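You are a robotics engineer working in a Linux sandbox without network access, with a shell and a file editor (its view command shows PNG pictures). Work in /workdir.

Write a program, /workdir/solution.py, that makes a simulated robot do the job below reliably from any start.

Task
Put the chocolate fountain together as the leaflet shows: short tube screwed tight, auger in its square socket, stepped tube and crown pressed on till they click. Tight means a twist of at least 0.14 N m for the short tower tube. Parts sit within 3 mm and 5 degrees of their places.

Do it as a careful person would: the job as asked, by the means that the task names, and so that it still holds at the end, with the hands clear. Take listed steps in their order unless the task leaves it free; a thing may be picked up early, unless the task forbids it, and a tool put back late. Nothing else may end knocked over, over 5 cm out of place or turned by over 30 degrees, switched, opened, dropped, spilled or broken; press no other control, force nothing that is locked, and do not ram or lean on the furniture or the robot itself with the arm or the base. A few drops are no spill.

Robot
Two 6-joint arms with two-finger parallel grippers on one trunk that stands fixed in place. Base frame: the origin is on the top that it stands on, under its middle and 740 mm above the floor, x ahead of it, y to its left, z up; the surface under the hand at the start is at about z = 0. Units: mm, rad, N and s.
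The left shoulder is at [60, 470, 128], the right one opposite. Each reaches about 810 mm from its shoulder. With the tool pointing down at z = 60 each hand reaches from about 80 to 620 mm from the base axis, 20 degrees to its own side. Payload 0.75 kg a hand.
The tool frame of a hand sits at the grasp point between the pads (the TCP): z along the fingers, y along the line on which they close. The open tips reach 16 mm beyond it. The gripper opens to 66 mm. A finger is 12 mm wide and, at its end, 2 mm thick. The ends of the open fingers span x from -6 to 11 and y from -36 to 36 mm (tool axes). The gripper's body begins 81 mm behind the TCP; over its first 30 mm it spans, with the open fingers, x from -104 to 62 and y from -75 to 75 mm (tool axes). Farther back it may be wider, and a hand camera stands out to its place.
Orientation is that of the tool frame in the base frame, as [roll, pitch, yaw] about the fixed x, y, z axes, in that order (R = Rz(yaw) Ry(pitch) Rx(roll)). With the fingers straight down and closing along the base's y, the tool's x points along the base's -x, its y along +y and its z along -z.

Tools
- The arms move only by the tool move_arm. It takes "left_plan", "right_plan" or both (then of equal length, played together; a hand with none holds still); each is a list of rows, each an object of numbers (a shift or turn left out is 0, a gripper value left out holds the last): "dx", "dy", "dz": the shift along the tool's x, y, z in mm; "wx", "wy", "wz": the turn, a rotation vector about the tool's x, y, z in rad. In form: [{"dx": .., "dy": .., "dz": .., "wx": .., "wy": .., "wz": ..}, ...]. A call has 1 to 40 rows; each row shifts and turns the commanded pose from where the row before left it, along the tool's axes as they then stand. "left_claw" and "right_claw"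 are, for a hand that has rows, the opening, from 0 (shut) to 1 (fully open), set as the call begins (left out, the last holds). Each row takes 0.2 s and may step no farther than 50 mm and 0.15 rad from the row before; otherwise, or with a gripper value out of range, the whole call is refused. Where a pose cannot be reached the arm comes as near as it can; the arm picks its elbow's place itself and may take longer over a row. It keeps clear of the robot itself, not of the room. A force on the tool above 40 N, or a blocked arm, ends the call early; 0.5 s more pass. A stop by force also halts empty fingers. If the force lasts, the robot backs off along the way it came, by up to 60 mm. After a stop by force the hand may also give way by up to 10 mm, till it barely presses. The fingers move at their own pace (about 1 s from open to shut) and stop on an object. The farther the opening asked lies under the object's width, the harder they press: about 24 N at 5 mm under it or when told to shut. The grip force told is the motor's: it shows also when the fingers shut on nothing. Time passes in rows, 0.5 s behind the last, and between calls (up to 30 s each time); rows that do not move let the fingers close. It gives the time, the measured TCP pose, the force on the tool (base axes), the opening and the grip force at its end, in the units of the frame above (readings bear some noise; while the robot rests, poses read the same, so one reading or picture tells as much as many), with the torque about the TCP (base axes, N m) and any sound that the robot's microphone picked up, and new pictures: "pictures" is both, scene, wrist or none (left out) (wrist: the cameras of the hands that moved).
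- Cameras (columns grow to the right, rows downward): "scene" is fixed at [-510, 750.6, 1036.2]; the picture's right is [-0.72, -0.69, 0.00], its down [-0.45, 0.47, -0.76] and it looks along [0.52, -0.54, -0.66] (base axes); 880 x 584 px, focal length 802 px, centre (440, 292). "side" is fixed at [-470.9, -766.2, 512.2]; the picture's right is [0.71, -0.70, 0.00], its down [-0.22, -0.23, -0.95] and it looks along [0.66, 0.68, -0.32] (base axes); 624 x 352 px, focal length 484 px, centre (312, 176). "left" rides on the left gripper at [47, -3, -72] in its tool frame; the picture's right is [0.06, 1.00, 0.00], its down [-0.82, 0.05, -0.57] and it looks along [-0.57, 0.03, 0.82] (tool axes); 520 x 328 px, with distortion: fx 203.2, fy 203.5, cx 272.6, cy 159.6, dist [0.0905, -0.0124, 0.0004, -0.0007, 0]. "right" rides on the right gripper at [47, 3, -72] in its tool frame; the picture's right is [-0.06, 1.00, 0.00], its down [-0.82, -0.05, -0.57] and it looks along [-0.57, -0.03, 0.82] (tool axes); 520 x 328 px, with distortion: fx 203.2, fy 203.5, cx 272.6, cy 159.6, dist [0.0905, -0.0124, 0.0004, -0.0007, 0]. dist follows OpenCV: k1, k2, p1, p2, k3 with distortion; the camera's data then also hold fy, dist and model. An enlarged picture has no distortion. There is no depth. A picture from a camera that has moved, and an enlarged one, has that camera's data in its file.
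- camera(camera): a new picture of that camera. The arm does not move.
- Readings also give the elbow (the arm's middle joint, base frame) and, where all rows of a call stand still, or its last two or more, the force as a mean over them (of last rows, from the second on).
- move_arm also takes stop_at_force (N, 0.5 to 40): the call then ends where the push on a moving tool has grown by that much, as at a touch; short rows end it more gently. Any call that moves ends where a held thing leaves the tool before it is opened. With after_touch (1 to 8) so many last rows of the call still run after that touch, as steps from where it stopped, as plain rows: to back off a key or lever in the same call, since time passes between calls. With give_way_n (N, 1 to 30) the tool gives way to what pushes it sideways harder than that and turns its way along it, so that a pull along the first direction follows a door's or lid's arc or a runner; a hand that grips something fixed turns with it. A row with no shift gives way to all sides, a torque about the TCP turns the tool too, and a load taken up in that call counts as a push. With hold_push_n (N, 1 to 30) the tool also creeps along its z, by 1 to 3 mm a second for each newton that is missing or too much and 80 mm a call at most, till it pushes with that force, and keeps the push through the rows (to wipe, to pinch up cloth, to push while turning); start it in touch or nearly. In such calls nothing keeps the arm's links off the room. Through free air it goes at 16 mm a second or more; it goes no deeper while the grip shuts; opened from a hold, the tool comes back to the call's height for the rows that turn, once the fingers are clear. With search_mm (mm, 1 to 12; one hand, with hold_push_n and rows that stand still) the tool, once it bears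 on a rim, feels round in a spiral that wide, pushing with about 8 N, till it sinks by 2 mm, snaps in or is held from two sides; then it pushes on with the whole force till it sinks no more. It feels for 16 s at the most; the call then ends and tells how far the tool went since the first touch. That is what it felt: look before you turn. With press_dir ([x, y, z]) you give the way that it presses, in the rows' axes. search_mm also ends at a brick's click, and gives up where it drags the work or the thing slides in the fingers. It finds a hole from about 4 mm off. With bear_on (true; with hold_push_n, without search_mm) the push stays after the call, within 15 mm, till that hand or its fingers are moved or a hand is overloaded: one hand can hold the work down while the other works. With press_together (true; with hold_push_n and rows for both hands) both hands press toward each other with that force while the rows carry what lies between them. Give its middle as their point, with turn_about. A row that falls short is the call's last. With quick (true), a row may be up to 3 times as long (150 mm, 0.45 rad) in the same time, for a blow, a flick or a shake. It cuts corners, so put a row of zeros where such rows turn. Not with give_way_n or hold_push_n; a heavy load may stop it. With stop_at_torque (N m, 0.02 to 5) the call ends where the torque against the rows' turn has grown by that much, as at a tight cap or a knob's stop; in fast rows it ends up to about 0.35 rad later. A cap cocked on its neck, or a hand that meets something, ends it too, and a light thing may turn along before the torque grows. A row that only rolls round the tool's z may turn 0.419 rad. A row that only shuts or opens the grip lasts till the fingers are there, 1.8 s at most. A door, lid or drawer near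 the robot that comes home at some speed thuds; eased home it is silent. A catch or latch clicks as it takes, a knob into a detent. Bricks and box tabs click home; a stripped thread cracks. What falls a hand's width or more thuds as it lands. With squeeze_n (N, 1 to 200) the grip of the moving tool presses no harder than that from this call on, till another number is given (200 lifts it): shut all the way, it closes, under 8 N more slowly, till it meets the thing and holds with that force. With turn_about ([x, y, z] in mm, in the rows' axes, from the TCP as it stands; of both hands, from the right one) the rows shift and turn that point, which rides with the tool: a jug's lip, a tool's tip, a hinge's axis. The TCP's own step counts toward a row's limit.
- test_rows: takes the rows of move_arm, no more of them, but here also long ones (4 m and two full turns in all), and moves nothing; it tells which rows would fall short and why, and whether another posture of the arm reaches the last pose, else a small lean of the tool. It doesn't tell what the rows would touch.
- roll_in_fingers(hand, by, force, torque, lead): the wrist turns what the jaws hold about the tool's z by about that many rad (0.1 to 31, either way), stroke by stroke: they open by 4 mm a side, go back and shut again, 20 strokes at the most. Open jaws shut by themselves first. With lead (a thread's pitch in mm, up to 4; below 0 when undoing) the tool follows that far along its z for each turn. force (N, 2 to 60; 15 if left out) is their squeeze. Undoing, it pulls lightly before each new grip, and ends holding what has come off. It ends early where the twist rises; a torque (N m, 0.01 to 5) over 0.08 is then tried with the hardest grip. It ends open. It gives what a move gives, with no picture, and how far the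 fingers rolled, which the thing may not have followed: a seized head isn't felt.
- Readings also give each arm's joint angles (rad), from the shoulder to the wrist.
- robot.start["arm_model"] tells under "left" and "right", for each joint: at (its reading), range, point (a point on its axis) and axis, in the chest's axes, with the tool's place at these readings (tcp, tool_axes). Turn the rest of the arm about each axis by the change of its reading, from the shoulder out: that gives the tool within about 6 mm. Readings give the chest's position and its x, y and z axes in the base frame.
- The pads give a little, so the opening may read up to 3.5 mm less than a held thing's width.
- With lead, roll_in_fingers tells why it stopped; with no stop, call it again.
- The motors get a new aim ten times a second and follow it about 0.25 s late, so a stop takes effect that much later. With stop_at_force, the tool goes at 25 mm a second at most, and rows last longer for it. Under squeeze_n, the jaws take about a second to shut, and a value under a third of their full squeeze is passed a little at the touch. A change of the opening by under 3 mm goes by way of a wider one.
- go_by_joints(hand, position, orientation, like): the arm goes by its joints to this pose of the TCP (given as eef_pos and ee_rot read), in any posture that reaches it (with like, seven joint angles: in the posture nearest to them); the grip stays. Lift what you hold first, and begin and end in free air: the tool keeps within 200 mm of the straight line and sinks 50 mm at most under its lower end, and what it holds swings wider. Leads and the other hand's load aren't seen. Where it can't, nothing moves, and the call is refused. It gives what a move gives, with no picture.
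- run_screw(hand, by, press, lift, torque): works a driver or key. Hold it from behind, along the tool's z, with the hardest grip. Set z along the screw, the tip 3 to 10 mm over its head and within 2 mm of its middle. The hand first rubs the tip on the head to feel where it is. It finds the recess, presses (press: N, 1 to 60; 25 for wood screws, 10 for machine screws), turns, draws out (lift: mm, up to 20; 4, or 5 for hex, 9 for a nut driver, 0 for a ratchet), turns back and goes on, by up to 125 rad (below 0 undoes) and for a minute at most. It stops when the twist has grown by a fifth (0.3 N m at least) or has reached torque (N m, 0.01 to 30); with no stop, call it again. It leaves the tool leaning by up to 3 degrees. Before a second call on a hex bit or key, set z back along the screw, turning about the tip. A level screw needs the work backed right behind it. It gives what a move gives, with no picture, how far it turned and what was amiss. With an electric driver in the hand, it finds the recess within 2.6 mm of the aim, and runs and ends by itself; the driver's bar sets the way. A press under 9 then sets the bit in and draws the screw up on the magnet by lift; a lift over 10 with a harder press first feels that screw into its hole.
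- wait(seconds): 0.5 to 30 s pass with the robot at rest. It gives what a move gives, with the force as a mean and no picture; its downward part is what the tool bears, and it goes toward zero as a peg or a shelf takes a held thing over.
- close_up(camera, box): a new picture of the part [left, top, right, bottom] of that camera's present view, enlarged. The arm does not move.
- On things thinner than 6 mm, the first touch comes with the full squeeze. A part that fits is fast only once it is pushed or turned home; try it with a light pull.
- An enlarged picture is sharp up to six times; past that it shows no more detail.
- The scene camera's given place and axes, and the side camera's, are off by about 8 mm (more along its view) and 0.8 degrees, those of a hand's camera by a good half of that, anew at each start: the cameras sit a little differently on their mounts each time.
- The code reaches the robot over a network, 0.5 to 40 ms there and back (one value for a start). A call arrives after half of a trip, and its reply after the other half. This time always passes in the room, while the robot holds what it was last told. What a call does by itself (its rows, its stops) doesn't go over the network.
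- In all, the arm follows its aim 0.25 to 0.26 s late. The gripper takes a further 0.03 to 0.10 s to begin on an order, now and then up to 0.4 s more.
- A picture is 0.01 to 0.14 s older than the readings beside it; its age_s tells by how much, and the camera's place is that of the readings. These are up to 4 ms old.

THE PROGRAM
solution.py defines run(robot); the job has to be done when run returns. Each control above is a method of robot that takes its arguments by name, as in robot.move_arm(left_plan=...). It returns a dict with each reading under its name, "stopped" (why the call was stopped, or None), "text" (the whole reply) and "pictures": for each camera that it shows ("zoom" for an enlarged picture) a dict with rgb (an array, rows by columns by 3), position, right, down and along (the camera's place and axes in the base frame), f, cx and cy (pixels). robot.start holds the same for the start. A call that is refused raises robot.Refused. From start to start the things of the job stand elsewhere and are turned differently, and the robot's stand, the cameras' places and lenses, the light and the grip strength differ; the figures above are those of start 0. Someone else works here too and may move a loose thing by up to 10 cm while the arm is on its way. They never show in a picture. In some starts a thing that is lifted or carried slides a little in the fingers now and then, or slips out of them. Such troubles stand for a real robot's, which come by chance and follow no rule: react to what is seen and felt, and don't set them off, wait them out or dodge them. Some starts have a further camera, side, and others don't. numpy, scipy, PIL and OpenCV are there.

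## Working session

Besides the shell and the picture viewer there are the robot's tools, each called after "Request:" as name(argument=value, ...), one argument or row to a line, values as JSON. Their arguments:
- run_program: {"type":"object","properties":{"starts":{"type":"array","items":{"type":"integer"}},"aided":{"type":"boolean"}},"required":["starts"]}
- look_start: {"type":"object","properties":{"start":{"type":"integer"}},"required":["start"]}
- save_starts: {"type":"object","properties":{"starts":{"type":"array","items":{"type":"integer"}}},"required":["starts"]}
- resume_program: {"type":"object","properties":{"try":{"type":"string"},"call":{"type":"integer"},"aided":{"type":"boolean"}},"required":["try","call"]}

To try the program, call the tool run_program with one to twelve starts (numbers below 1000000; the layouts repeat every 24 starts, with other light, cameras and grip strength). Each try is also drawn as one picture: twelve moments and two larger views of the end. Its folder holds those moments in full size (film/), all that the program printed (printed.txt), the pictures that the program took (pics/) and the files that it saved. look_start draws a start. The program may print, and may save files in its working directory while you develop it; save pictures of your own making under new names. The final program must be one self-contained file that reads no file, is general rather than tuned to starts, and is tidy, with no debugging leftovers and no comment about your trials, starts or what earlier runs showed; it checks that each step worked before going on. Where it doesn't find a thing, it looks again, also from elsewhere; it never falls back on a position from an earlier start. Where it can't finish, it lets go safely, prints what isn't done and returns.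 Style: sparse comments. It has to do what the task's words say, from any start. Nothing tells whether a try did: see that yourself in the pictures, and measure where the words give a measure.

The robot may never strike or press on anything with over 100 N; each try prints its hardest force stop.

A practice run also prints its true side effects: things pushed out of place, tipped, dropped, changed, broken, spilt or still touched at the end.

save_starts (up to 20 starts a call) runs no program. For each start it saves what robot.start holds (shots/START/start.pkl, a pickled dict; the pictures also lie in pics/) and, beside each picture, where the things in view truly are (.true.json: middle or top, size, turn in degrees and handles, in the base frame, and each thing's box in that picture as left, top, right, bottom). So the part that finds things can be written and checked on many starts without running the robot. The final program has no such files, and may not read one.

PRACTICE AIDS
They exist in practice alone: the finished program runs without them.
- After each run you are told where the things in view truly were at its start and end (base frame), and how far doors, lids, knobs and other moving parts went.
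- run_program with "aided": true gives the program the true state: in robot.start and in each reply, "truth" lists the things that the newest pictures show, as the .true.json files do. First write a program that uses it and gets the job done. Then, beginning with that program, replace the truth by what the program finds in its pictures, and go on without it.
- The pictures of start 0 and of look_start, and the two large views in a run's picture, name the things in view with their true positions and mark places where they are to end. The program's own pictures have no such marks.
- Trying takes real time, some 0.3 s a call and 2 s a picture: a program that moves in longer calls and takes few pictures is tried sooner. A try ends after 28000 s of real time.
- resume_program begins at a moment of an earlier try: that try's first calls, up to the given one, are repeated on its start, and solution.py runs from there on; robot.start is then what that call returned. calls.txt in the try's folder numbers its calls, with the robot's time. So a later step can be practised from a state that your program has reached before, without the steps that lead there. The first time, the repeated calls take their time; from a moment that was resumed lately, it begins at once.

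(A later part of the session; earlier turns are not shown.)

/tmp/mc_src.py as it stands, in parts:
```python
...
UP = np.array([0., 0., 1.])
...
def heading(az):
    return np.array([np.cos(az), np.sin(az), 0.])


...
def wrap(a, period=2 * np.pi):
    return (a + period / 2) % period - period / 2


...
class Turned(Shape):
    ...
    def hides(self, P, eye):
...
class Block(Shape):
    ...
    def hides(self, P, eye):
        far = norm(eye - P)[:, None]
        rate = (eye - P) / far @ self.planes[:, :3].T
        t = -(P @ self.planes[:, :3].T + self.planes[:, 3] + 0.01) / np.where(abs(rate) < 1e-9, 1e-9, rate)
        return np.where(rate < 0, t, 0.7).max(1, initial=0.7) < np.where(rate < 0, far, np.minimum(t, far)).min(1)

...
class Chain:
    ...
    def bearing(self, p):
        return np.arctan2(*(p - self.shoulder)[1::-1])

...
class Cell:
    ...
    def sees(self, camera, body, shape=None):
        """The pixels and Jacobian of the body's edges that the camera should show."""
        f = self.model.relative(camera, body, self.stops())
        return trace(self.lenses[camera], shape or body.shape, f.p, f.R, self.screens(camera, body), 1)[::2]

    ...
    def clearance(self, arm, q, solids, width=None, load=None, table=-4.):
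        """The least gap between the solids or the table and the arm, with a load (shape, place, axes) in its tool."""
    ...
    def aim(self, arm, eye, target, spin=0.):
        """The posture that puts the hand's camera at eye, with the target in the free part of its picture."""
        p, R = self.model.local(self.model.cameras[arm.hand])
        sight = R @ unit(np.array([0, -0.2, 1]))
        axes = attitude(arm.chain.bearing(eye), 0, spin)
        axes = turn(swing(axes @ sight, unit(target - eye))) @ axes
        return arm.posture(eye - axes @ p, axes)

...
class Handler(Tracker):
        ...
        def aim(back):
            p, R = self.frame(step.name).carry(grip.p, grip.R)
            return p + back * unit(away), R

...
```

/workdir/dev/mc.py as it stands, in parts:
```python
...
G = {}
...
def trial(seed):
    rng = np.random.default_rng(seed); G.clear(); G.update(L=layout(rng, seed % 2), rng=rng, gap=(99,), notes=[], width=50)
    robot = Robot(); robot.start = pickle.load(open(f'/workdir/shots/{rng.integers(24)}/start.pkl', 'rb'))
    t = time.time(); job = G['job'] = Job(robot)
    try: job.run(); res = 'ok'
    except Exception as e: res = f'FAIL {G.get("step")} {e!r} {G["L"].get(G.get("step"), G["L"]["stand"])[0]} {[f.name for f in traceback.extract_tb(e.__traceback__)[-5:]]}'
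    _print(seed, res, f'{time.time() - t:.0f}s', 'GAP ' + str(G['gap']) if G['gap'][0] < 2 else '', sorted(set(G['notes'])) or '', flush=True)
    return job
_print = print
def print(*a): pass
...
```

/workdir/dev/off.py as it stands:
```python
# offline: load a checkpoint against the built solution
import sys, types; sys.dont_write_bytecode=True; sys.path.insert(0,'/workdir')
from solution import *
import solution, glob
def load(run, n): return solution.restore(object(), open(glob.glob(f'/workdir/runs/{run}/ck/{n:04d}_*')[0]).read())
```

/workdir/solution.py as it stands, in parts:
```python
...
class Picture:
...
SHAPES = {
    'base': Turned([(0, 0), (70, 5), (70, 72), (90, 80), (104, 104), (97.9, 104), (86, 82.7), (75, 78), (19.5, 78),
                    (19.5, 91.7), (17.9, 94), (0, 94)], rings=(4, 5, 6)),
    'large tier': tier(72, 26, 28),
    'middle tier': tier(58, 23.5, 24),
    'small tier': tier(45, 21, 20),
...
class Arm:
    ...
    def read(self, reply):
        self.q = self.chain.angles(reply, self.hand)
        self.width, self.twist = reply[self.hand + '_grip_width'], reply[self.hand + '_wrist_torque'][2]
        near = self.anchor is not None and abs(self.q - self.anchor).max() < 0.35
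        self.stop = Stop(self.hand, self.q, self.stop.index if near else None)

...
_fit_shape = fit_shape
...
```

View /tmp/m.png

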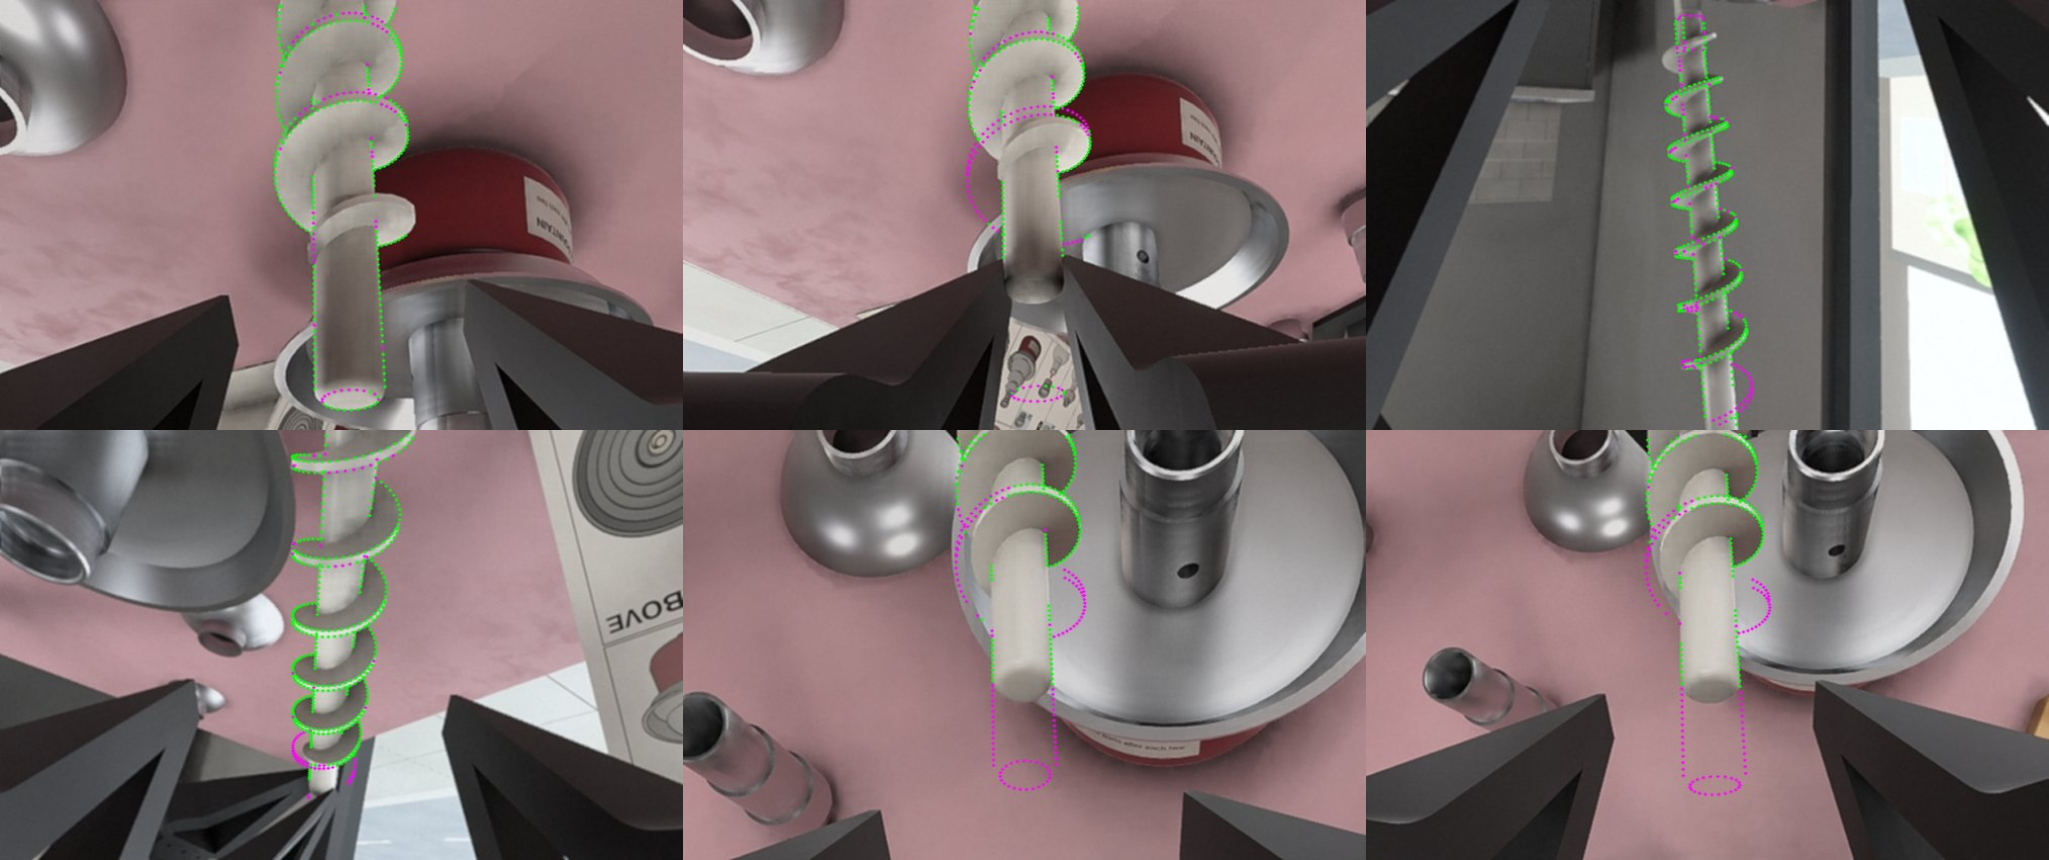

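```bash
pkill -f mc.py; tail -n 5 /tmp/mc_a.txt /tmp/mc_b.txt; cd /workdir/dev; cat > /tmp/t1.py <<'E'
exec(open('/workdir/dev/off.py').read())
import pickle, glob, cv2
from solution import _fit_shape
runs=sorted(glob.glob('/workdir/runs/033_*/record.pkl')+glob.glob('/workdir/runs/030_*/record.pkl'))
for r in runs:
    rec=pickle.load(open(r,'rb'))['record']
    for s in rec:
        if s['name']!='auger' or not s['hand'] or not s['fit']: continue
        pic=Picture(dict(rgb=cv2.imdecode(s['jpg'],1),**s['data']))
        scr=[(eval(n),p,R) for n,p,R in s['screens'] if n]
        out=[]
        for dz in (0,-20,20):
            f=_fit_shape(pic,SHAPES['auger'],s['t0']+dz*s['R0'][:,2],s['R0'],s['cov'],scr)
            out.append(f and (round(float(f.quality),2), round(float((f.support-.2).sum()))))
        print(r.split('/')[-2],s['call'],s['camera'],s['hand'],out, '<<<<' if max(o[0] for o in out[1:] if o)>out[0][0] else '')
E
python3 -B /tmp/t1.py 2>&1 | awk '{k=$1; n[k]++; if ($1 ~ /43/ || /<<</ || n[k]<=4) print}' | head -120
```

```text
==> /tmp/mc_a.txt <==
66 ok 50s  
68 ok 38s  
70 ok 52s  
72 ok 41s  
74 ok 42s  

==> /tmp/mc_b.txt <==
71 ok 41s  
73 ok 36s  
75 ok 49s  
77 ok 40s  
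79 ok 44s  
030_start13 188 right right [(0.55, 93), (0.47, 53), (0.49, 92)] 
030_start13 197 right right [(0.51, 82), (0.46, 50), (0.48, 86)] 
030_start13 200 right right [(0.5, 80), (0.45, 49), (0.46, 81)] 
030_start13 201 left right [(0.51, 147), (0.44, 113), (0.47, 118)] 
030_start16 175 right right [(0.55, 88), (0.44, 43), (0.47, 81)] 
030_start16 184 right right [(0.64, 108), (0.53, 59), (0.55, 102)] 
030_start16 187 right right [(0.63, 108), (0.52, 58), (0.56, 106)] 
030_start16 188 left right [(0.62, 202), (0.54, 158), (0.57, 164)] 
030_start17 179 right right [(0.52, 85), (0.43, 46), (0.44, 80)] 
030_start17 188 right right [(0.52, 86), (0.42, 42), (0.45, 81)] 
030_start17 191 right right [(0.52, 86), (0.42, 42), (0.46, 86)] 
030_start17 192 left right [(0.52, 152), (0.45, 116), (0.48, 122)] 
030_start21 182 right right [(0.5, 80), (0.41, 44), (0.45, 78)] 
030_start21 191 right right [(0.48, 74), (0.41, 44), (0.45, 78)] 
030_start21 194 right right [(0.48, 77), (0.42, 48), (0.45, 78)] 
030_start21 195 left right [(0.57, 173), (0.49, 139), (0.53, 138)] 
030_start23 189 right right [(0.44, 65), (0.35, 31), (0.39, 60)] 
030_start23 198 right right [(0.4, 54), (0.33, 26), (0.36, 50)] 
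030_start23 201 right right [(0.37, 49), (0.32, 25), (0.35, 49)] 
030_start23 202 left right [(0.58, 181), (0.51, 146), (0.55, 147)] 
033_start21 178 right right [(0.49, 77), (0.41, 45), (0.44, 75)] 
033_start21 187 right right [(0.46, 71), (0.42, 47), (0.43, 71)] 
033_start21 190 right right [(0.48, 76), (0.43, 49), (0.44, 75)] 
033_start21 191 left right [(0.56, 170), (0.5, 138), (0.53, 141)] 
033_start23 183 right right [(0.44, 63), (0.36, 34), (0.39, 60)] 
033_start23 192 right right [(0.39, 51), (0.33, 28), (0.35, 47)] 
033_start23 195 right right [(0.4, 54), (0.34, 29), (0.36, 49)] 
033_start23 196 left right [(0.57, 178), (0.51, 141), (0.54, 146)] 
033_start36 250 right right [(0.57, 100), (0.47, 55), (0.5, 96)] 
033_start36 259 right right [(0.54, 93), (0.48, 56), (0.48, 88)] 
033_start36 262 right right [(0.53, 90), (0.46, 53), (0.46, 82)] 
033_start36 263 left right [(0.57, 176), (0.5, 138), (0.53, 147)] 
033_start37 193 right right [(0.65, 131), (0.54, 77), (0.56, 140)] 
033_start37 202 right right [(0.58, 109), (0.48, 62), (0.48, 108)] 
033_start37 205 right right [(0.6, 116), (0.48, 63), (0.51, 121)] 
033_start37 206 left right [(0.47, 130), (0.42, 103), (0.46, 110)] 
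033_start38 184 right right [(0.56, 100), (0.46, 53), (0.5, 97)] 
033_start38 193 right right [(0.54, 92), (0.46, 53), (0.49, 92)] 
033_start38 196 right right [(0.53, 90), (0.44, 49), (0.48, 93)] 
033_start38 197 left right [(0.52, 151), (0.46, 121), (0.49, 124)] 
033_start39 185 right right [(0.44, 59), (0.32, 22), (0.38, 52)] 
033_start39 194 right right [(0.44, 61), (0.35, 29), (0.38, 54)] 
033_start39 197 right right [(0.43, 56), (0.33, 26), (0.38, 53)] 
033_start39 198 left right [(0.58, 179), (0.5, 143), (0.54, 144)] 
033_start40 183 right right [(0.49, 59), (0.31, 16), (0.38, 45)] 
033_start40 192 right right [(0.48, 55), (0.36, 21), (0.41, 50)] 
033_start40 195 right right [(0.49, 58), (0.38, 25), (0.43, 56)] 
033_start40 196 left right [(0.5, 145), (0.44, 111), (0.47, 117)] 
033_start41 184 right right [(0.47, 65), (0.41, 34), (0.4, 60)] 
033_start41 193 right right [(0.49, 71), (0.39, 30), (0.41, 62)] 
033_start41 196 right right [(0.5, 73), (0.41, 35), (0.42, 65)] 
033_start41 197 left right [(0.55, 167), (0.48, 129), (0.51, 138)] 
033_start42 204 right right [(0.47, 74), (0.4, 41), (0.42, 72)] 
033_start42 213 right right [(0.52, 87), (0.45, 52), (0.46, 86)] 
033_start42 216 right right [(0.52, 88), (0.45, 51), (0.46, 85)] 
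033_start42 217 left right [(0.51, 146), (0.44, 111), (0.47, 118)] 
033_start43 243 right right [(0.45, 66), (0.57, 70), (0.38, 57)] <<<<
033_start43 252 right right [(0.36, 41), (0.44, 42), (0.13, -24)] <<<<
033_start43 255 right right [(0.3, 24), (0.41, 33), (0.26, 19)] <<<<
033_start43 256 right right [(0.56, 42), (0.55, 41), (0.42, 40)] 
033_start43 257 left right [(0.45, 120), (0.5, 137), (0.42, 98)] <<<<
033_start43 262 right right [(0.27, 18), (0.46, 36), (0.14, -23)] <<<<
033_start43 263 right right [(0.2, 0), (0.22, 4), (0.17, -10)] <<<<
033_start43 264 left right [(0.41, 73), (0.47, 93), (0.26, 20)] <<<<
033_start43 265 left right [(0.42, 94), (0.49, 112), (0.37, 71)] <<<<
033_start43 276 right right [(0.37, 44), (0.66, 60), (0.29, 29)] <<<<
033_start43 278 left right [(0.55, 160), (0.6, 186), (0.5, 127)] <<<<
033_start43 284 left right [(0.5, 124), (0.55, 151), (0.45, 92)] <<<<
033_start43 288 left left [(0.48, 111), (0.53, 137), (0.42, 76)] <<<<
033_start43 291 left left [(0.47, 106), (0.52, 132), (0.43, 80)] <<<<
033_start43 293 right left [(0.36, 42), (0.51, 54), (0.27, 23)] <<<<
033_start43 297 right left [(0.41, 56), (0.62, 70), (0.33, 45)] <<<<
033_start43 409 left left [(0.41, 58), (0.39, 69), (0.39, 38)] 
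033_start43 412 left left [(0.39, 52), (0.37, 60), (0.36, 32)] 
033_start45 183 right right [(0.44, 73), (0.38, 44), (0.41, 74)] 
033_start45 192 right right [(0.42, 66), (0.37, 41), (0.39, 67)] 
033_start45 195 right right [(0.41, 66), (0.36, 39), (0.38, 64)] 
033_start45 196 left right [(0.47, 128), (0.4, 93), (0.43, 104)] 
033_start47 181 right right [(0.52, 84), (0.44, 50), (0.48, 87)] 
033_start47 190 right right [(0.52, 83), (0.45, 52), (0.46, 80)] 
033_start47 193 right right [(0.54, 91), (0.46, 55), (0.49, 91)] 
033_start47 194 left right [(0.54, 160), (0.47, 130), (0.5, 123)] 
```

```bash
cd /workdir/dev; cat mc.py; grep -H "No click" ../runs/033*/printed.txt; grep -H HEARD ../runs/033*/log.txt | awk -F: '{k=$1; sub(/.*033_/,"",k); sub(/\/.*/,"",k); a[k]=a[k] $2} END {for (k in a) print k, a[k]}' | sed 's/   HEARD//g' | cut -c1-200
```

```text
# offline planning test on random layouts, with ideal arms and eyes
import sys, glob, json, pickle, re, time, traceback, os
os.environ['OMP_NUM_THREADS'] = os.environ['OPENBLAS_NUM_THREADS'] = '1'
src = ''.join(open(f).read() for f in sorted(glob.glob('/workdir/dev/[a-j]_*.py')))
src = '\n'.join('' if re.match(r'\s*log\(', l) else l for l in src.split('\n'))
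open(f'/tmp/mc_src.py', 'w').write(src); exec(compile(src, '/tmp/mc_src.py', 'exec'))
np.set_printoptions(precision=0, suppress=True, linewidth=200)
TRUE = {'base': 'fountain base', 'leaflet': 'fountain leaflet', 'large tier': 'large fountain tier', 'middle tier': 'middle fountain tier', 'small tier': 'small fountain tier', 'crown': 'fountain crown', 'short tube': 'short tower tube', 'stepped tube': 'stepped tower tube', 'stand': 'auger stand'}
LAY = []
for k in range(24):
    d = {t['name']: t for f in glob.glob(f'/workdir/shots/{k}/pics/*.true.json') for t in json.load(open(f))['things']}
    LAY.append({n: (np.array(d[m]['centre']) * [1, 1, 0], d[m]['yaw'] * DEG) for n, m in TRUE.items() if m in d})
LAY[14].setdefault('base', (np.array([300., 0, 0]), -90 * DEG))
def leaflet(p, yaw, more=0):
    ends = (-190 - more, 190 + more)
    return Block(np.r_[box((-65 - more / 5, 100 + more), ends, (0,)), box((55, 75 + 2 * more), ends, (266,))]), p, turn(UP * (yaw + 90 * DEG))
def layout(rng, mode):
    while True:
        L0 = LAY[rng.integers(24)]
        if len(L0) == 9: break
    L = dict(L0); leaf = leaflet(*L['leaflet'])
    def free(n, p):
        r = SHAPES[n].radius
        if not (-20 < p[0] < 600 and abs(p[1]) < 580): return False
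        if leaf[0].distance((p[None] - leaf[1]) @ leaf[2])[0] < r + 15 or norm(p) < r + 62 or min(norm(p - [60, s * 470, 0]) for s in (1, -1)) < r + 110: return False
        return all(norm(p - L[m][0]) > r + SHAPES[m].radius + 25 for m in L if m not in (n, 'leaflet'))
    names = [n for n in L if n not in ('base', 'leaflet')]
    for n in (rng.permutation(names) if mode else []):
        for _ in range(50):
            o = LAY[rng.integers(24)].get(n)
            if o is not None and free(n, p := o[0] + rng.uniform(-30, 30, 3) * [1, 1, 0]): L[n] = p, o[1]; break
    for n in rng.permutation(names)[:2]:
        for _ in range(50):
            if free(n, p := L[n][0] + rng.uniform(40, 100) * heading(rng.uniform(0, 7))): L[n] = p, L[n][1] + rng.uniform(-.5, .5); break
    return L
G = {}
def drive(self, path, touch=False, claw=None, **options):
    cell = self.cell
    if claw is not None: self.width = claw
    cur = G.get('step')
    solids = [(SHAPES[n], p, turn(UP * yaw)) for n, (p, yaw) in G['L'].items() if n != 'leaflet' and n != cur and n not in G['job'].done and not (n == 'stand' and cur == 'auger')]
    solids += [leaflet(*G['L']['leaflet'])] + cell.fixtures[:4] + cell.other(self).solids() * (not G.get('meet'))
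    if 'auger' not in G['job'].done and cur != 'auger': solids.append((SHAPES['auger'], G['L']['stand'][0] + 5 * UP, EYE))
    load = self.held and (self.held.shape, *self.model.local(self.held))
    if cur == 'short tube' or cur == 'auger': load = None
    for q in path[::-2]:
        gap = cell.clearance(self, q, solids, load=load, table=-50)
        if gap < G['gap'][0]: G['gap'] = gap, cur, self.hand, [f.name for f in traceback.extract_stack()[-5:-1]], self.pose(q)[0], int(np.argmin([cell.clearance(self, q, [s], load=load, table=-50) for s in solids])) - len(solids)
    self.q, self.twist = path[-1], 0.; self.stop = Stop(self.hand, self.q)
    return {'stopped': None}
Arm.drive = drive
def jaws(self, width): self.width = width or G['width']
Arm.jaws = jaws
Cell.look = lambda self, camera, body, shape=None, yaws=(0,): len(self.sees(camera, body, shape)[0]) >= 25
View.__init__ = lambda self, cell, camera, screens=(): setattr(self, 'camera', camera)
Survey.__init__ = lambda *a: None
Survey.candidates = lambda self, n, taken: [(G['L'][n][0], turn(UP * G['L'][n][1]))]
Survey.leaflet = lambda self: leaflet(*G['L']['leaflet'], 35)
def wrapm(cls, name):
    def deco(f):
        old = getattr(cls, name); setattr(cls, name, lambda self, *a, **k: f(old, self, *a, **k))
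    return deco
@wrapm(Handler, 'grasp')
def _(old, self, step, plan, away): G['width'] = plan.grip.width or 2; old(self, step, plan, away)
@wrapm(Handler, 'hand_over')
def _(old, self, step):
    G['notes'].append('handover ' + step.name); G['meet'] = 1
    try: old(self, step)
    finally: G['meet'] = 0
@wrapm(Job, 'mount')
def _(old, self, step): G['step'] = step.name; old(self, step)
@wrapm(Job, 'finish')
def _(old, self, step):
    self.cell.place(step.name, self.seat(step) + UP * 3 * (step.name == 'short tube'), self.frame('base').R, [1] * 6, parent=self.parts['base'])
    if step.name == 'stepped tube': self.cell.snaps = int(G['rng'].random() < .5)
    old(self, step)
@wrapm(Job, 'stroke')
def _(old, self, arm, angle, **k):
    old(self, arm, angle, **k); f = self.frame('short tube')
    if f.p[2] < 79: arm.twist = .5
    self.cell.place('short tube', self.seat(STEPS[0]), f.R, [1] * 6, parent=self.parts['base'])
@wrapm(Job, 'press')
def _(old, self, *a, **k): self.cell.snaps += 1; old(self, *a, **k)
@wrapm(Job, 'enter')
def _(old, self, step, gate):
    w = self.cell.other(self.plan.arm)
    if gate.tight and len(self.cell.sees(w.hand, self.parts[gate.part])[0]) < 25: G['notes'].append('unwatched ' + step.name)
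    old(self, step, gate)
@wrapm(Job, 'recover')
def _(old, self, step, trouble):
    G['notes'].append(f'{step.name}: {trouble} in {[f.name for f in traceback.extract_tb(trouble.__traceback__)[-4:] if f.name not in ("_", "<lambda>")]}'); old(self, step, trouble)
class Robot:
    Refused = ZeroDivisionError
def trial(seed):
    rng = np.random.default_rng(seed); G.clear(); G.update(L=layout(rng, seed % 2), rng=rng, gap=(99,), notes=[], width=50)
    robot = Robot(); robot.start = pickle.load(open(f'/workdir/shots/{rng.integers(24)}/start.pkl', 'rb'))
    t = time.time(); job = G['job'] = Job(robot)
    try: job.run(); res = 'ok'
    except Exception as e: res = f'FAIL {G.get("step")} {e!r} {G["L"].get(G.get("step"), G["L"]["stand"])[0]} {[f.name for f in traceback.extract_tb(e.__traceback__)[-5:]]}'
    _print(seed, res, f'{time.time() - t:.0f}s', 'GAP ' + str(G['gap']) if G['gap'][0] < 2 else '', sorted(set(G['notes'])) or '', flush=True)
    return job
_print = print
def print(*a): pass
if __name__ == '__main__':
    for seed in eval(sys.argv[1]): trial(seed)
start42  'snap' 'snap'
start43  'thud, thud'
start45  'snap' 'pop' 'snap' 'snap' 'pop' 'snap'
start36  'snap' 'snap'
start37  'snap' 'snap'
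start47  'snap' 'snap'
start38  'snap' 'snap'
start39  'snap' 'snap' 'pop' 'snap'
start21  'snap' 'snap'
start40  'snap' 'snap'
start41  'snap' 'snap'
start23  'snap' 'snap' 'pop' 'snap'
```

```bash
cd /workdir/dev; cat > /tmp/t2.py <<'E'
import sys; sys.argv=['x','[]']
exec(open('/workdir/dev/mc.py').read())
_v=Cell.vantage
def v(self, arm, target, stances, sides=(0, .5, -.5, 1, -1, 1.6, -1.6, 2.3, -2.3), avoid=(), without=()):
    r=_v(self, arm, target, stances, sides, avoid, without)
    if without: _print('  vantage',arm.hand,target,r)
    return r
Cell.vantage=v
_l=Cell.look
def l(self,camera,body,shape=None,yaws=(0,)):
    r=_l(self,camera,body,shape,yaws)
    if not r: _print('  look fail',camera,[n for n,b in self.parts.items() if b is body],len(self.sees(camera,body,shape)[0]))
    return r
Cell.look=l
for s in 15,69:
    trial(s); _print({n:p[0] for n,p in G['L'].items()})
E
python3 -B /tmp/t2.py; grep -n "PRESS\|HEARD\|SEAT\|MEASURE\|TROUBLE\|=====" ../runs/033_start45/log.txt | cut -c1-200 | tail -60
```

```text
  vantage left [369. 350.  21.] True
  vantage right [ 428. -211.   19.] True
  vantage right [ 515. -369.   17.] True
  vantage right [  96. -232.   96.] True
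  vantage left [157. 292.  16.] True
  vantage left [556.  26.  38.] False
  vantage left [556.  26.  38.] False
  vantage right [556.  26.  38.] False
  vantage right [556.  26.  38.] False
  vantage left [556.  26.  38.] False
  vantage left [556.  26.  38.] False
  vantage right [556.  26.  38.] False
  vantage right [556.  26.  38.] False
  vantage left [556.  26.  38.] False
  vantage left [556.  26.  38.] False
  vantage right [556.  26.  38.] False
  vantage right [556.  26.  38.] False
15 FAIL None Trouble('the short tube is not to be found') [  96. -232.    0.] ['trial', 'run', 'start'] 10s  
{'base': array([300.,   0.,   0.]), 'leaflet': array([560., 267.,   0.]), 'large tier': array([369., 350.,   0.]), 'middle tier': array([ 428., -211.,    0.]), 'small tier': array([ 515., -369.,    0.]), 'crown': array([157., 292.,   0.]), 'short tube': array([556.,  26.,   0.]), 'stepped tube': array([213., 378.,   0.]), 'stand': array([  96., -232.,    0.])}
  vantage left [341. 247.  21.] True
  vantage right [558. -23.  19.] False
  vantage right [558. -23.  19.] False
  vantage left [558. -23.  19.] False
  vantage left [558. -23.  19.] False
  vantage right [558. -23.  19.] False
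  vantage right [558. -23.  19.] False
  vantage left [558. -23.  19.] False
  vantage left [558. -23.  19.] False
  vantage right [558. -23.  19.] False
  vantage right [558. -23.  19.] False
  vantage left [558. -23.  19.] False
  vantage left [558. -23.  19.] False
69 FAIL None Trouble('the middle tier is not to be found') [ 211. -221.    0.] ['trial', 'run', 'start'] 8s  
{'base': array([300.,   0.,   0.]), 'leaflet': array([585., 317.,   0.]), 'large tier': array([341., 247.,   0.]), 'middle tier': array([558., -23.,   0.]), 'small tier': array([ 388., -237.,    0.]), 'crown': array([339., 424.,   0.]), 'short tube': array([  55., -184.,    0.]), 'stepped tube': array([136., -70.,   0.]), 'stand': array([ 211., -221.,    0.])}
62:===== short tube right 43 0.0 True [ 0.  0. -1.]
100:MEASURE short tube [-0.59 -0.04  4.49] [-0.27 -0.3   0.  ] 0 short tube: [250.0, -50.0, 120.0] turn 132.0 tilt 0 base: [250.0, -50.0, 52.0] turn -90.0 tilt 0
115:MEASURE short tube [-0.66  0.02  2.15] [-0.33 -0.33  0.  ] 0 short tube: [250.0, -50.0, 118.0] turn -165.0 tilt 0 base: [250.0, -50.0, 52.0] turn -90.0 tilt 0
129:MEASURE short tube [-0.75 -0.11  0.64] [-0.31 -0.18  0.  ] 0 short tube: [250.0, -50.0, 116.0] turn 24.0 tilt 0 base: [250.0, -50.0, 52.0] turn -90.0 tilt 0
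178:MEASURE short tube [0.17 0.31 0.3 ] [ 0.08 -0.31  0.  ] 0 short tube: [250.0, -50.0, 116.0] turn -48.0 tilt 0 base: [250.0, -50.0, 52.0] turn -90.0 tilt 0
180:===== auger right 180 25.000000000000018 True [ 0.17  0.39 -0.91]
222:SEAT 2 [-0.29  0.38 -0.48] 0 auger: [250.0, -50.0, 174.0] turn -92.0 tilt 0
229:MEASURE auger [-0.03  0.55 -0.41] [-0.   -0.16  0.  ] 0 auger: [250.0, -50.0, 174.0] turn -92.0 tilt 0 base: [250.0, -50.0, 52.0] turn -90.0 tilt 0
231:===== large tier left 36 58.00000000000001 True [ 0.79  0.32 -0.53]
275:SEAT 2 [-0.26 -0.3  -0.  ] 0 large tier: [249.0, -50.0, 128.0] turn -137.0 tilt 0
282:MEASURE large tier [-0.42 -0.05  0.11] [ 0.01 -0.36  0.  ] 0 large tier: [250.0, -50.0, 128.0] turn -137.0 tilt 0 base: [250.0, -50.0, 52.0] turn -90.0 tilt 0
284:===== stepped tube right 55 45.0 True [-0.41  0.57 -0.71]
340:   HEARD 'snap'
343:SEAT 7 [0.17 0.2  0.3 ] 1 stepped tube: [250.0, -50.0, 197.0] turn 114.0 tilt 0
350:MEASURE stepped tube [-0.18  0.23  0.52] [-0.06 -0.27  0.  ] 1 stepped tube: [250.0, -50.0, 197.0] turn 114.0 tilt 0 base: [250.0, -50.0, 52.0] turn -90.0 tilt 0
352:===== middle tier right 32 40.00000000000001 True [-0.23  0.6  -0.77]
394:SEAT 2 [ 0.42  0.51 -0.59] 1 middle tier: [250.0, -49.0, 174.0] turn -88.0 tilt 0
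401:MEASURE middle tier [0.12 0.79 0.06] [-0.13 -0.29  0.  ] 1 middle tier: [250.0, -49.0, 174.0] turn -88.0 tilt 0 base: [250.0, -50.0, 52.0] turn -90.0 tilt 0
403:===== small tier right 28 25.000000000000004 True [ 0.33 -0.27 -0.91]
420:   HEARD 'pop'
421:TROUBLE Lost('a part has left the right hand') small tier: [250.0, -50.0, 214.0] turn 146.0 tilt 0 base: [250.0, -50.0, 52.0] turn -90.0 tilt 0
431:MEASURE small tier [-0.04  1.03 -0.51] [-0.01 -0.37  0.  ] 0 small tier: [250.0, -50.0, 214.0] turn 146.0 tilt 0 base: [250.0, -50.0, 52.0] turn -90.0 tilt 0
436:MEASURE small tier [-0.08  0.87 -0.57] [-0.16 -0.34  0.  ] 0 small tier: [250.0, -50.0, 214.0] turn 146.0 tilt 0 base: [250.0, -50.0, 52.0] turn -90.0 tilt 0
444:PRESS 253 2 0 None crown: [329.0, 193.0, 16.0] turn 68.0 tilt 0 stepped tube: [250.0, -50.0, 197.0] turn 114.0 tilt 0 base: [250.0, -50.0, 52.0] turn -90.0 tilt 0
446:PRESS 253 -1 0 None crown: [329.0, 193.0, 16.0] turn 68.0 tilt 0 stepped tube: [250.0, -50.0, 197.0] turn 114.0 tilt 0 base: [250.0, -50.0, 52.0] turn -90.0 tilt 0
448:   HEARD 'snap'
450:PRESS 253 -4 1 snap crown: [329.0, 193.0, 16.0] turn 68.0 tilt 0 stepped tube: [250.0, -50.0, 197.0] turn 114.0 tilt 0 base: [250.0, -50.0, 52.0] turn -90.0 tilt 0
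456:MEASURE small tier [-0.5   1.54  0.72] [-0.06 -0.37  0.  ] 1 small tier: [250.0, -50.0, 214.0] turn 146.0 tilt 0 base: [250.0, -50.0, 52.0] turn -90.0 tilt 0
458:===== crown left 26 35.0 True [ 0.47  0.33 -0.82]
503:MEASURE crown [-0.4  -0.23  1.77] [-0.   -0.34  0.  ] 1 crown: [250.0, -50.0, 258.0] turn -37.0 tilt 0 base: [250.0, -50.0, 52.0] turn -90.0 tilt 0
512:PRESS 273 2 1 None crown: [250.0, -50.0, 258.0] turn -37.0 tilt 0 stepped tube: [250.0, -50.0, 197.0] turn 114.0 tilt 0 base: [250.0, -50.0, 52.0] turn -90.0 tilt 0
514:   HEARD 'snap'
516:PRESS 273 -1 2 snap crown: [250.0, -50.0, 258.0] turn -37.0 tilt 0 stepped tube: [250.0, -50.0, 197.0] turn 114.0 tilt 0 base: [250.0, -50.0, 52.0] turn -90.0 tilt 0
518:   HEARD 'pop'
530:PRESS 215 2 1 None crown: [250.0, -50.0, 257.0] turn -37.0 tilt 0 stepped tube: [250.0, -50.0, 197.0] turn 114.0 tilt 0 base: [250.0, -50.0, 52.0] turn -90.0 tilt 0
532:PRESS 215 -1 1 None crown: [250.0, -50.0, 257.0] turn -37.0 tilt 0 stepped tube: [250.0, -50.0, 197.0] turn 114.0 tilt 0 base: [250.0, -50.0, 52.0] turn -90.0 tilt 0
534:PRESS 215 -4 1 None crown: [250.0, -50.0, 257.0] turn -37.0 tilt 0 stepped tube: [250.0, -50.0, 197.0] turn 114.0 tilt 0 base: [250.0, -50.0, 52.0] turn -90.0 tilt 0
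536:   HEARD 'snap'
538:PRESS 215 -7 2 snap crown: [250.0, -50.0, 257.0] turn -37.0 tilt 0 stepped tube: [250.0, -50.0, 197.0] turn 114.0 tilt 0 base: [250.0, -50.0, 52.0] turn -90.0 tilt 0
544:MEASURE crown [0.5  0.31 0.31] [-0.03 -0.39  0.  ] 2 crown: [250.0, -50.0, 257.0] turn -37.0 tilt 0 base: [250.0, -50.0, 52.0] turn -90.0 tilt 0
```

```bash
cd /workdir/dev; cat > /tmp/t2.py <<'E'
import sys; sys.argv=['x','[]']
exec(open('/workdir/dev/mc.py').read())
for s,n in (15,'short tube'),(69,'middle tier'):
    job=trial(s); cell=job.cell; target=G['L'][n][0]+20*UP
    for arm in cell.arms.values():
        solids=cell.solids()
        for back,up in (170,310),(110,320),(240,280),(300,240):
            out=[]
            for side in 0,.4,-.4,.8,-.8:
                az = arm.chain.bearing(target) + side
                eye = target - back * heading(az) + up * UP
                q = cell.aim(arm, eye, target, np.clip(wrap(arm.chain.bearing(eye) - az), -2.4, 2.4))
                out.append(None if q is None else (round(cell.clearance(arm,q,solids)), [i for i,(shape,p,R) in enumerate(solids) if shape.hides((target - p)[None] @ R, (eye - p) @ R)[0]]))
            _print(arm.hand,back,up,out)
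E
python3 -B /tmp/t2.py
```

```text
15 FAIL None Trouble('the short tube is not to be found') [  96. -232.    0.] ['trial', 'run', 'start'] 9s  
left 170 310 [None, None, None, None, None]
left 110 320 [None, None, None, None, None]
left 240 280 [(113, [4]), (140, []), (62, [4]), None, None]
left 300 240 [(138, [4]), (178, []), (75, [4]), (189, []), (-1, [4])]
right 170 310 [None, None, None, None, None]
right 110 320 [None, None, None, None, None]
right 240 280 [(103, []), (70, []), (71, []), None, None]
right 300 240 [(204, []), (204, []), (204, []), (65, []), (66, [])]
69 FAIL None Trouble('the middle tier is not to be found') [ 211. -221.    0.] ['trial', 'run', 'start'] 8s  
left 170 310 [None, None, None, None, None]
left 110 320 [None, None, None, None, None]
left 240 280 [(140, []), (71, []), (70, []), None, None]
left 300 240 [(161, []), (205, []), (90, []), (66, []), (11, [])]
right 170 310 [None, None, None, None, None]
right 110 320 [None, None, None, None, None]
right 240 280 [(231, []), (224, []), (226, []), None, None]
right 300 240 [(204, []), (204, []), (204, []), (70, []), (204, [])]
```

```bash
cd /workdir; for s in 36 38; do echo == $s; grep -n "gate\|SEAT\|TROUBLE\|=====\|HEARD\|SEEK" runs/033_start$s/log.txt | cut -c1-210 | head -50; done
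```

```text
== 36
66:===== short tube right 43 1.2074182697257333e-06 True [ 0.  0. -1.]
80:TROUBLE Hidden('the short tube does not show in the hand') short tube: [54.0, -171.0, 70.0] turn -52.0 tilt 0 base: [250.0, 50.0, 52.0] turn -90.0 tilt 0
98:SEEK short tube [  50. -165.   35.] short tube: [54.0, -174.0, 38.0] turn -51.0 tilt 0
127:===== short tube right 43 0.0 True [-0. -0. -1.]
133:TROUBLE Moved('short tube') short tube: [26.0, -116.0, 38.0] turn -45.0 tilt 0 base: [250.0, 50.0, 52.0] turn -90.0 tilt 0
139:===== short tube right 43 0.0 True [ 0.  0. -1.]
169:gate Gate(part='base', high=94, low=0, tight=True) 0 [-0.77  0.59  1.37] -> [-0.5  -0.03 -9.78]
258:===== auger right 180 35.0 True [ 0.14  0.56 -0.82]
290:gate Gate(part='short tube', high=75, low=0, tight=False) 0 [ 0.88 -0.78  1.04] -> [ 0.93 -0.48 -8.2 ]
305:gate Gate(part='base', high=94, low=0, tight=True) 0 [-2.16 -0.21  2.41] -> [-1.05 -0.19 -6.03]
308:SEAT 2 [-1.03  0.37 -0.51] 0 auger: [249.0, 50.0, 174.0] turn -89.0 tilt 0
317:===== large tier left 36 58.00000000000001 True [ 0.66  0.54 -0.53]
341:gate Gate(part='auger', high=191, low=26.8, tight=False) 0 [-0.03 -1.46  4.82] -> [ 0.21 -1.51 -7.19]
351:gate Gate(part='short tube', high=75, low=26.8, tight=True) 0 [ 0.17 -0.44  3.14] -> [-0.28 -0.38 -7.09]
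354:SEAT 2 [ 0.49 -0.57  0.14] 0 large tier: [250.0, 50.0, 128.0] turn 121.0 tilt 0
363:===== stepped tube left 55 35.0 True [ 0.36 -0.45 -0.82]
388:gate Gate(part='auger', high=191, low=0, tight=False) 0 [-0.25 -0.34  3.51] -> [-0.72 -0.86 -8.76]
392:gate Gate(part='auger', high=163, low=0, tight=False) 0 [0.1  0.62 3.27] -> [ 0.46  0.33 -6.88]
407:gate Gate(part='short tube', high=75, low=0, tight=True) 0 [-0.82 -0.14  0.51] -> [ 0.96 -0.27 -2.07]
420:gate Gate(part='short tube', high=75, low=0, tight=True) 1 [0.29 0.1  2.09] -> [-0.3  -0.4  -6.43]
422:   HEARD 'snap'
425:SEAT 7 [-0.14 -0.02  0.03] 1 stepped tube: [250.0, 50.0, 197.0] turn -92.0 tilt 0
434:===== middle tier right 32 40.00000000000001 True [-0.41  0.5  -0.77]
459:gate Gate(part='auger', high=191, low=22.8, tight=False) 0 [0.02 0.39 1.09] -> [ 0.38  0.62 -8.03]
463:gate Gate(part='stepped tube', high=112, low=22.8, tight=False) 0 [ 1.   -0.09  5.27] -> [ 1.49 -0.32 -7.88]
472:gate Gate(part='stepped tube', high=74, low=22.8, tight=True) 0 [-0.06 -0.24  4.16] -> [-0.69 -0.14 -6.53]
475:SEAT 2 [-0.18  0.35  1.8 ] 1 middle tier: [250.0, 51.0, 176.0] turn 138.0 tilt 0
484:===== small tier right 28 35.000000000000014 True [-0.37  0.44 -0.82]
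495:TROUBLE Lost('a part has left the right hand') small tier: [231.0, -347.0, 17.0] turn 141.0 tilt 0 base: [250.0, 50.0, 52.0] turn -90.0 tilt 0
510:SEEK small tier [ 222.5 -347.5   35. ] small tier: [231.0, -347.0, 17.0] turn 141.0 tilt 0
523:===== small tier right 28 35.0 True [-0.36  0.46 -0.82]
547:gate Gate(part='auger', high=191, low=18.8, tight=False) 0 [ 0.15  0.51 -0.93] -> [ 0.15  0.28 -8.54]
559:gate Gate(part='stepped tube', high=112, low=18.8, tight=True) 0 [0.46 0.15 2.78] -> [ 0.28 -0.02 -8.23]
562:SEAT 2 [-0.75  0.39  0.22] 1 small tier: [250.0, 51.0, 214.0] turn 98.0 tilt 0
571:===== crown left 26 25.000000000000004 True [-0.26 -0.34 -0.91]
595:gate Gate(part='auger', high=191, low=0, tight=False) 0 [ 1.41 -0.13  2.48] -> [ 1.18 -0.35 -7.49]
608:gate Gate(part='stepped tube', high=112, low=0, tight=True) 0 [0.18 0.05 3.29] -> [ 0.33 -0.2  -9.23]
628:   HEARD 'snap'
== 38
64:===== short tube right 43 0.0 True [ 0.  0. -1.]
90:gate Gate(part='base', high=94, low=0, tight=True) 0 [ 0.26 -0.04  0.59] -> [ 0.28  0.51 -8.3 ]
186:===== auger right 180 35.0 True [ 0.1   0.56 -0.82]
216:gate Gate(part='short tube', high=75, low=0, tight=False) 0 [ 1.02 -0.25  0.  ] -> [ 0.61 -0.76 -9.3 ]
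228:gate Gate(part='base', high=94, low=0, tight=True) 0 [-0.2  -0.31  1.29] -> [-0.77 -1.12 -8.41]
231:SEAT 2 [-0.34 -1.12 -0.76] 0 auger: [301.0, 0.0, 174.0] turn -90.0 tilt 0
240:===== large tier left 36 58.00000000000001 True [ 0.61  0.59 -0.53]
246:TROUBLE Moved('large tier') large tier: [167.0, 174.0, 21.0] turn -92.0 tilt 0 base: [300.0, 0.0, 52.0] turn -90.0 tilt 0
252:===== large tier left 36 58.00000000000001 True [-0.82 -0.2  -0.53]
275:gate Gate(part='auger', high=191, low=26.8, tight=False) 0 [-0.82 -0.67  2.33] -> [-1.09  0.7  -6.6 ]
286:gate Gate(part='short tube', high=75, low=26.8, tight=True) 0 [-0.58  0.12  3.84] -> [-0.34 -0.46 -6.6 ]
289:SEAT 2 [ 0.07 -0.84 -0.4 ] 0 large tier: [301.0, -1.0, 128.0] turn -33.0 tilt 0
298:===== stepped tube left 55 35.0 True [ 0.17  0.55 -0.82]
324:gate Gate(part='auger', high=191, low=0, tight=False) 0 [-0.06 -0.35  1.54] -> [-0.24  0.1  -8.64]
328:gate Gate(part='auger', high=163, low=0, tight=False) 0 [-0.12  0.49  3.25] -> [ 0.85  1.24 -8.15]
339:gate Gate(part='short tube', high=75, low=0, tight=True) 0 [0.16 0.15 4.38] -> [ 0.58 -1.56 -0.98]
354:gate Gate(part='short tube', high=75, low=0, tight=True) 1 [0.52 0.35 0.95] -> [ 0.37 -0.38 -1.75]
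365:gate Gate(part='short tube', high=75, low=0, tight=True) 2 [-0.17 -0.15  5.87] -> [-0.45 -0.51 -1.92]
376:gate Gate(part='short tube', high=75, low=0, tight=True) 3 [-0.56 -0.15  6.93] -> [ 0.06 -0.98 -1.27]
390:gate Gate(part='short tube', high=75, low=0, tight=True) 4 [-0.05  0.08  2.05] -> [-0.25 -0.26 -1.29]
406:gate Gate(part='short tube', high=75, low=0, tight=True) 5 [0.93 0.92 2.57] -> [ 1.63 -0.88 -0.37]
418:gate Gate(part='short tube', high=75, low=0, tight=True) 6 [-0.32  0.09  2.95] -> [ 0.4  -0.42 -2.02]
431:gate Gate(part='short tube', high=75, low=0, tight=True) 7 [ 0.32 -0.17  4.21] -> [ 0.56 -1.74  0.34]
432:TROUBLE Trouble('the stepped tube does not go onto the short tube') stepped tube: [301.0, -2.0, 208.0] turn -78.0 tilt 1 base: [300.0, 0.0, 52.0] turn -90.0 tilt 0
449:gate Gate(part='auger', high=191, low=0, tight=False) 0 [ 0.12 -0.88  2.2 ] -> [-0.14 -0.08 -8.06]
453:gate Gate(part='auger', high=163, low=0, tight=False) 0 [-1.19 -0.35  4.55] -> [ 0.56 -0.11 -8.76]
462:gate Gate(part='short tube', high=75, low=0, tight=True) 0 [ 0.13 -0.21  4.69] -> [-0.45  0.37 -8.72]
464:   HEARD 'snap'
467:SEAT 7 [ 0.15 -0.22  0.26] 1 stepped tube: [300.0, -1.0, 197.0] turn -77.0 tilt 0
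476:===== middle tier right 32 40.00000000000001 True [ 0.56 -0.31 -0.77]
500:gate Gate(part='auger', high=191, low=22.8, tight=False) 0 [-0.31  1.34  3.25] -> [ 0.87  0.64 -7.42]
504:gate Gate(part='stepped tube', high=112, low=22.8, tight=False) 0 [ 1.17 -0.53  5.89] -> [ 0.09  0.14 -7.92]
515:gate Gate(part='stepped tube', high=74, low=22.8, tight=True) 0 [-0.13  0.46  3.65] -> [-0.55  0.71 -7.69]
518:SEAT 2 [-0.49  0.25  0.31] 1 middle tier: [300.0, 0.0, 174.0] turn 105.0 tilt 0
527:===== small tier right 28 25.000000000000046 True [-0.41  0.1  -0.91]
552:gate Gate(part='auger', high=191, low=18.8, tight=False) 0 [0.1  0.55 3.14] -> [-0.63 -0.52 -8.76]
567:gate Gate(part='stepped tube', high=112, low=18.8, tight=True) 0 [ 0.93 -0.79  2.79] -> [ 0.52 -0.03 -8.59]
570:SEAT 2 [-0.19  0.07  0.21] 1 small tier: [300.0, 0.0, 214.0] turn -90.0 tilt 0
579:===== crown left 26 25.000000000000004 True [-0.42  0.02 -0.91]
603:gate Gate(part='auger', high=191, low=0, tight=False) 0 [ 0.26 -0.5   2.98] -> [ 0.39 -0.12 -8.5 ]
615:gate Gate(part='stepped tube', high=112, low=0, tight=True) 0 [0.44 0.29 5.53] -> [-0.01 -0.97 -9.32]
636:   HEARD 'snap'
```

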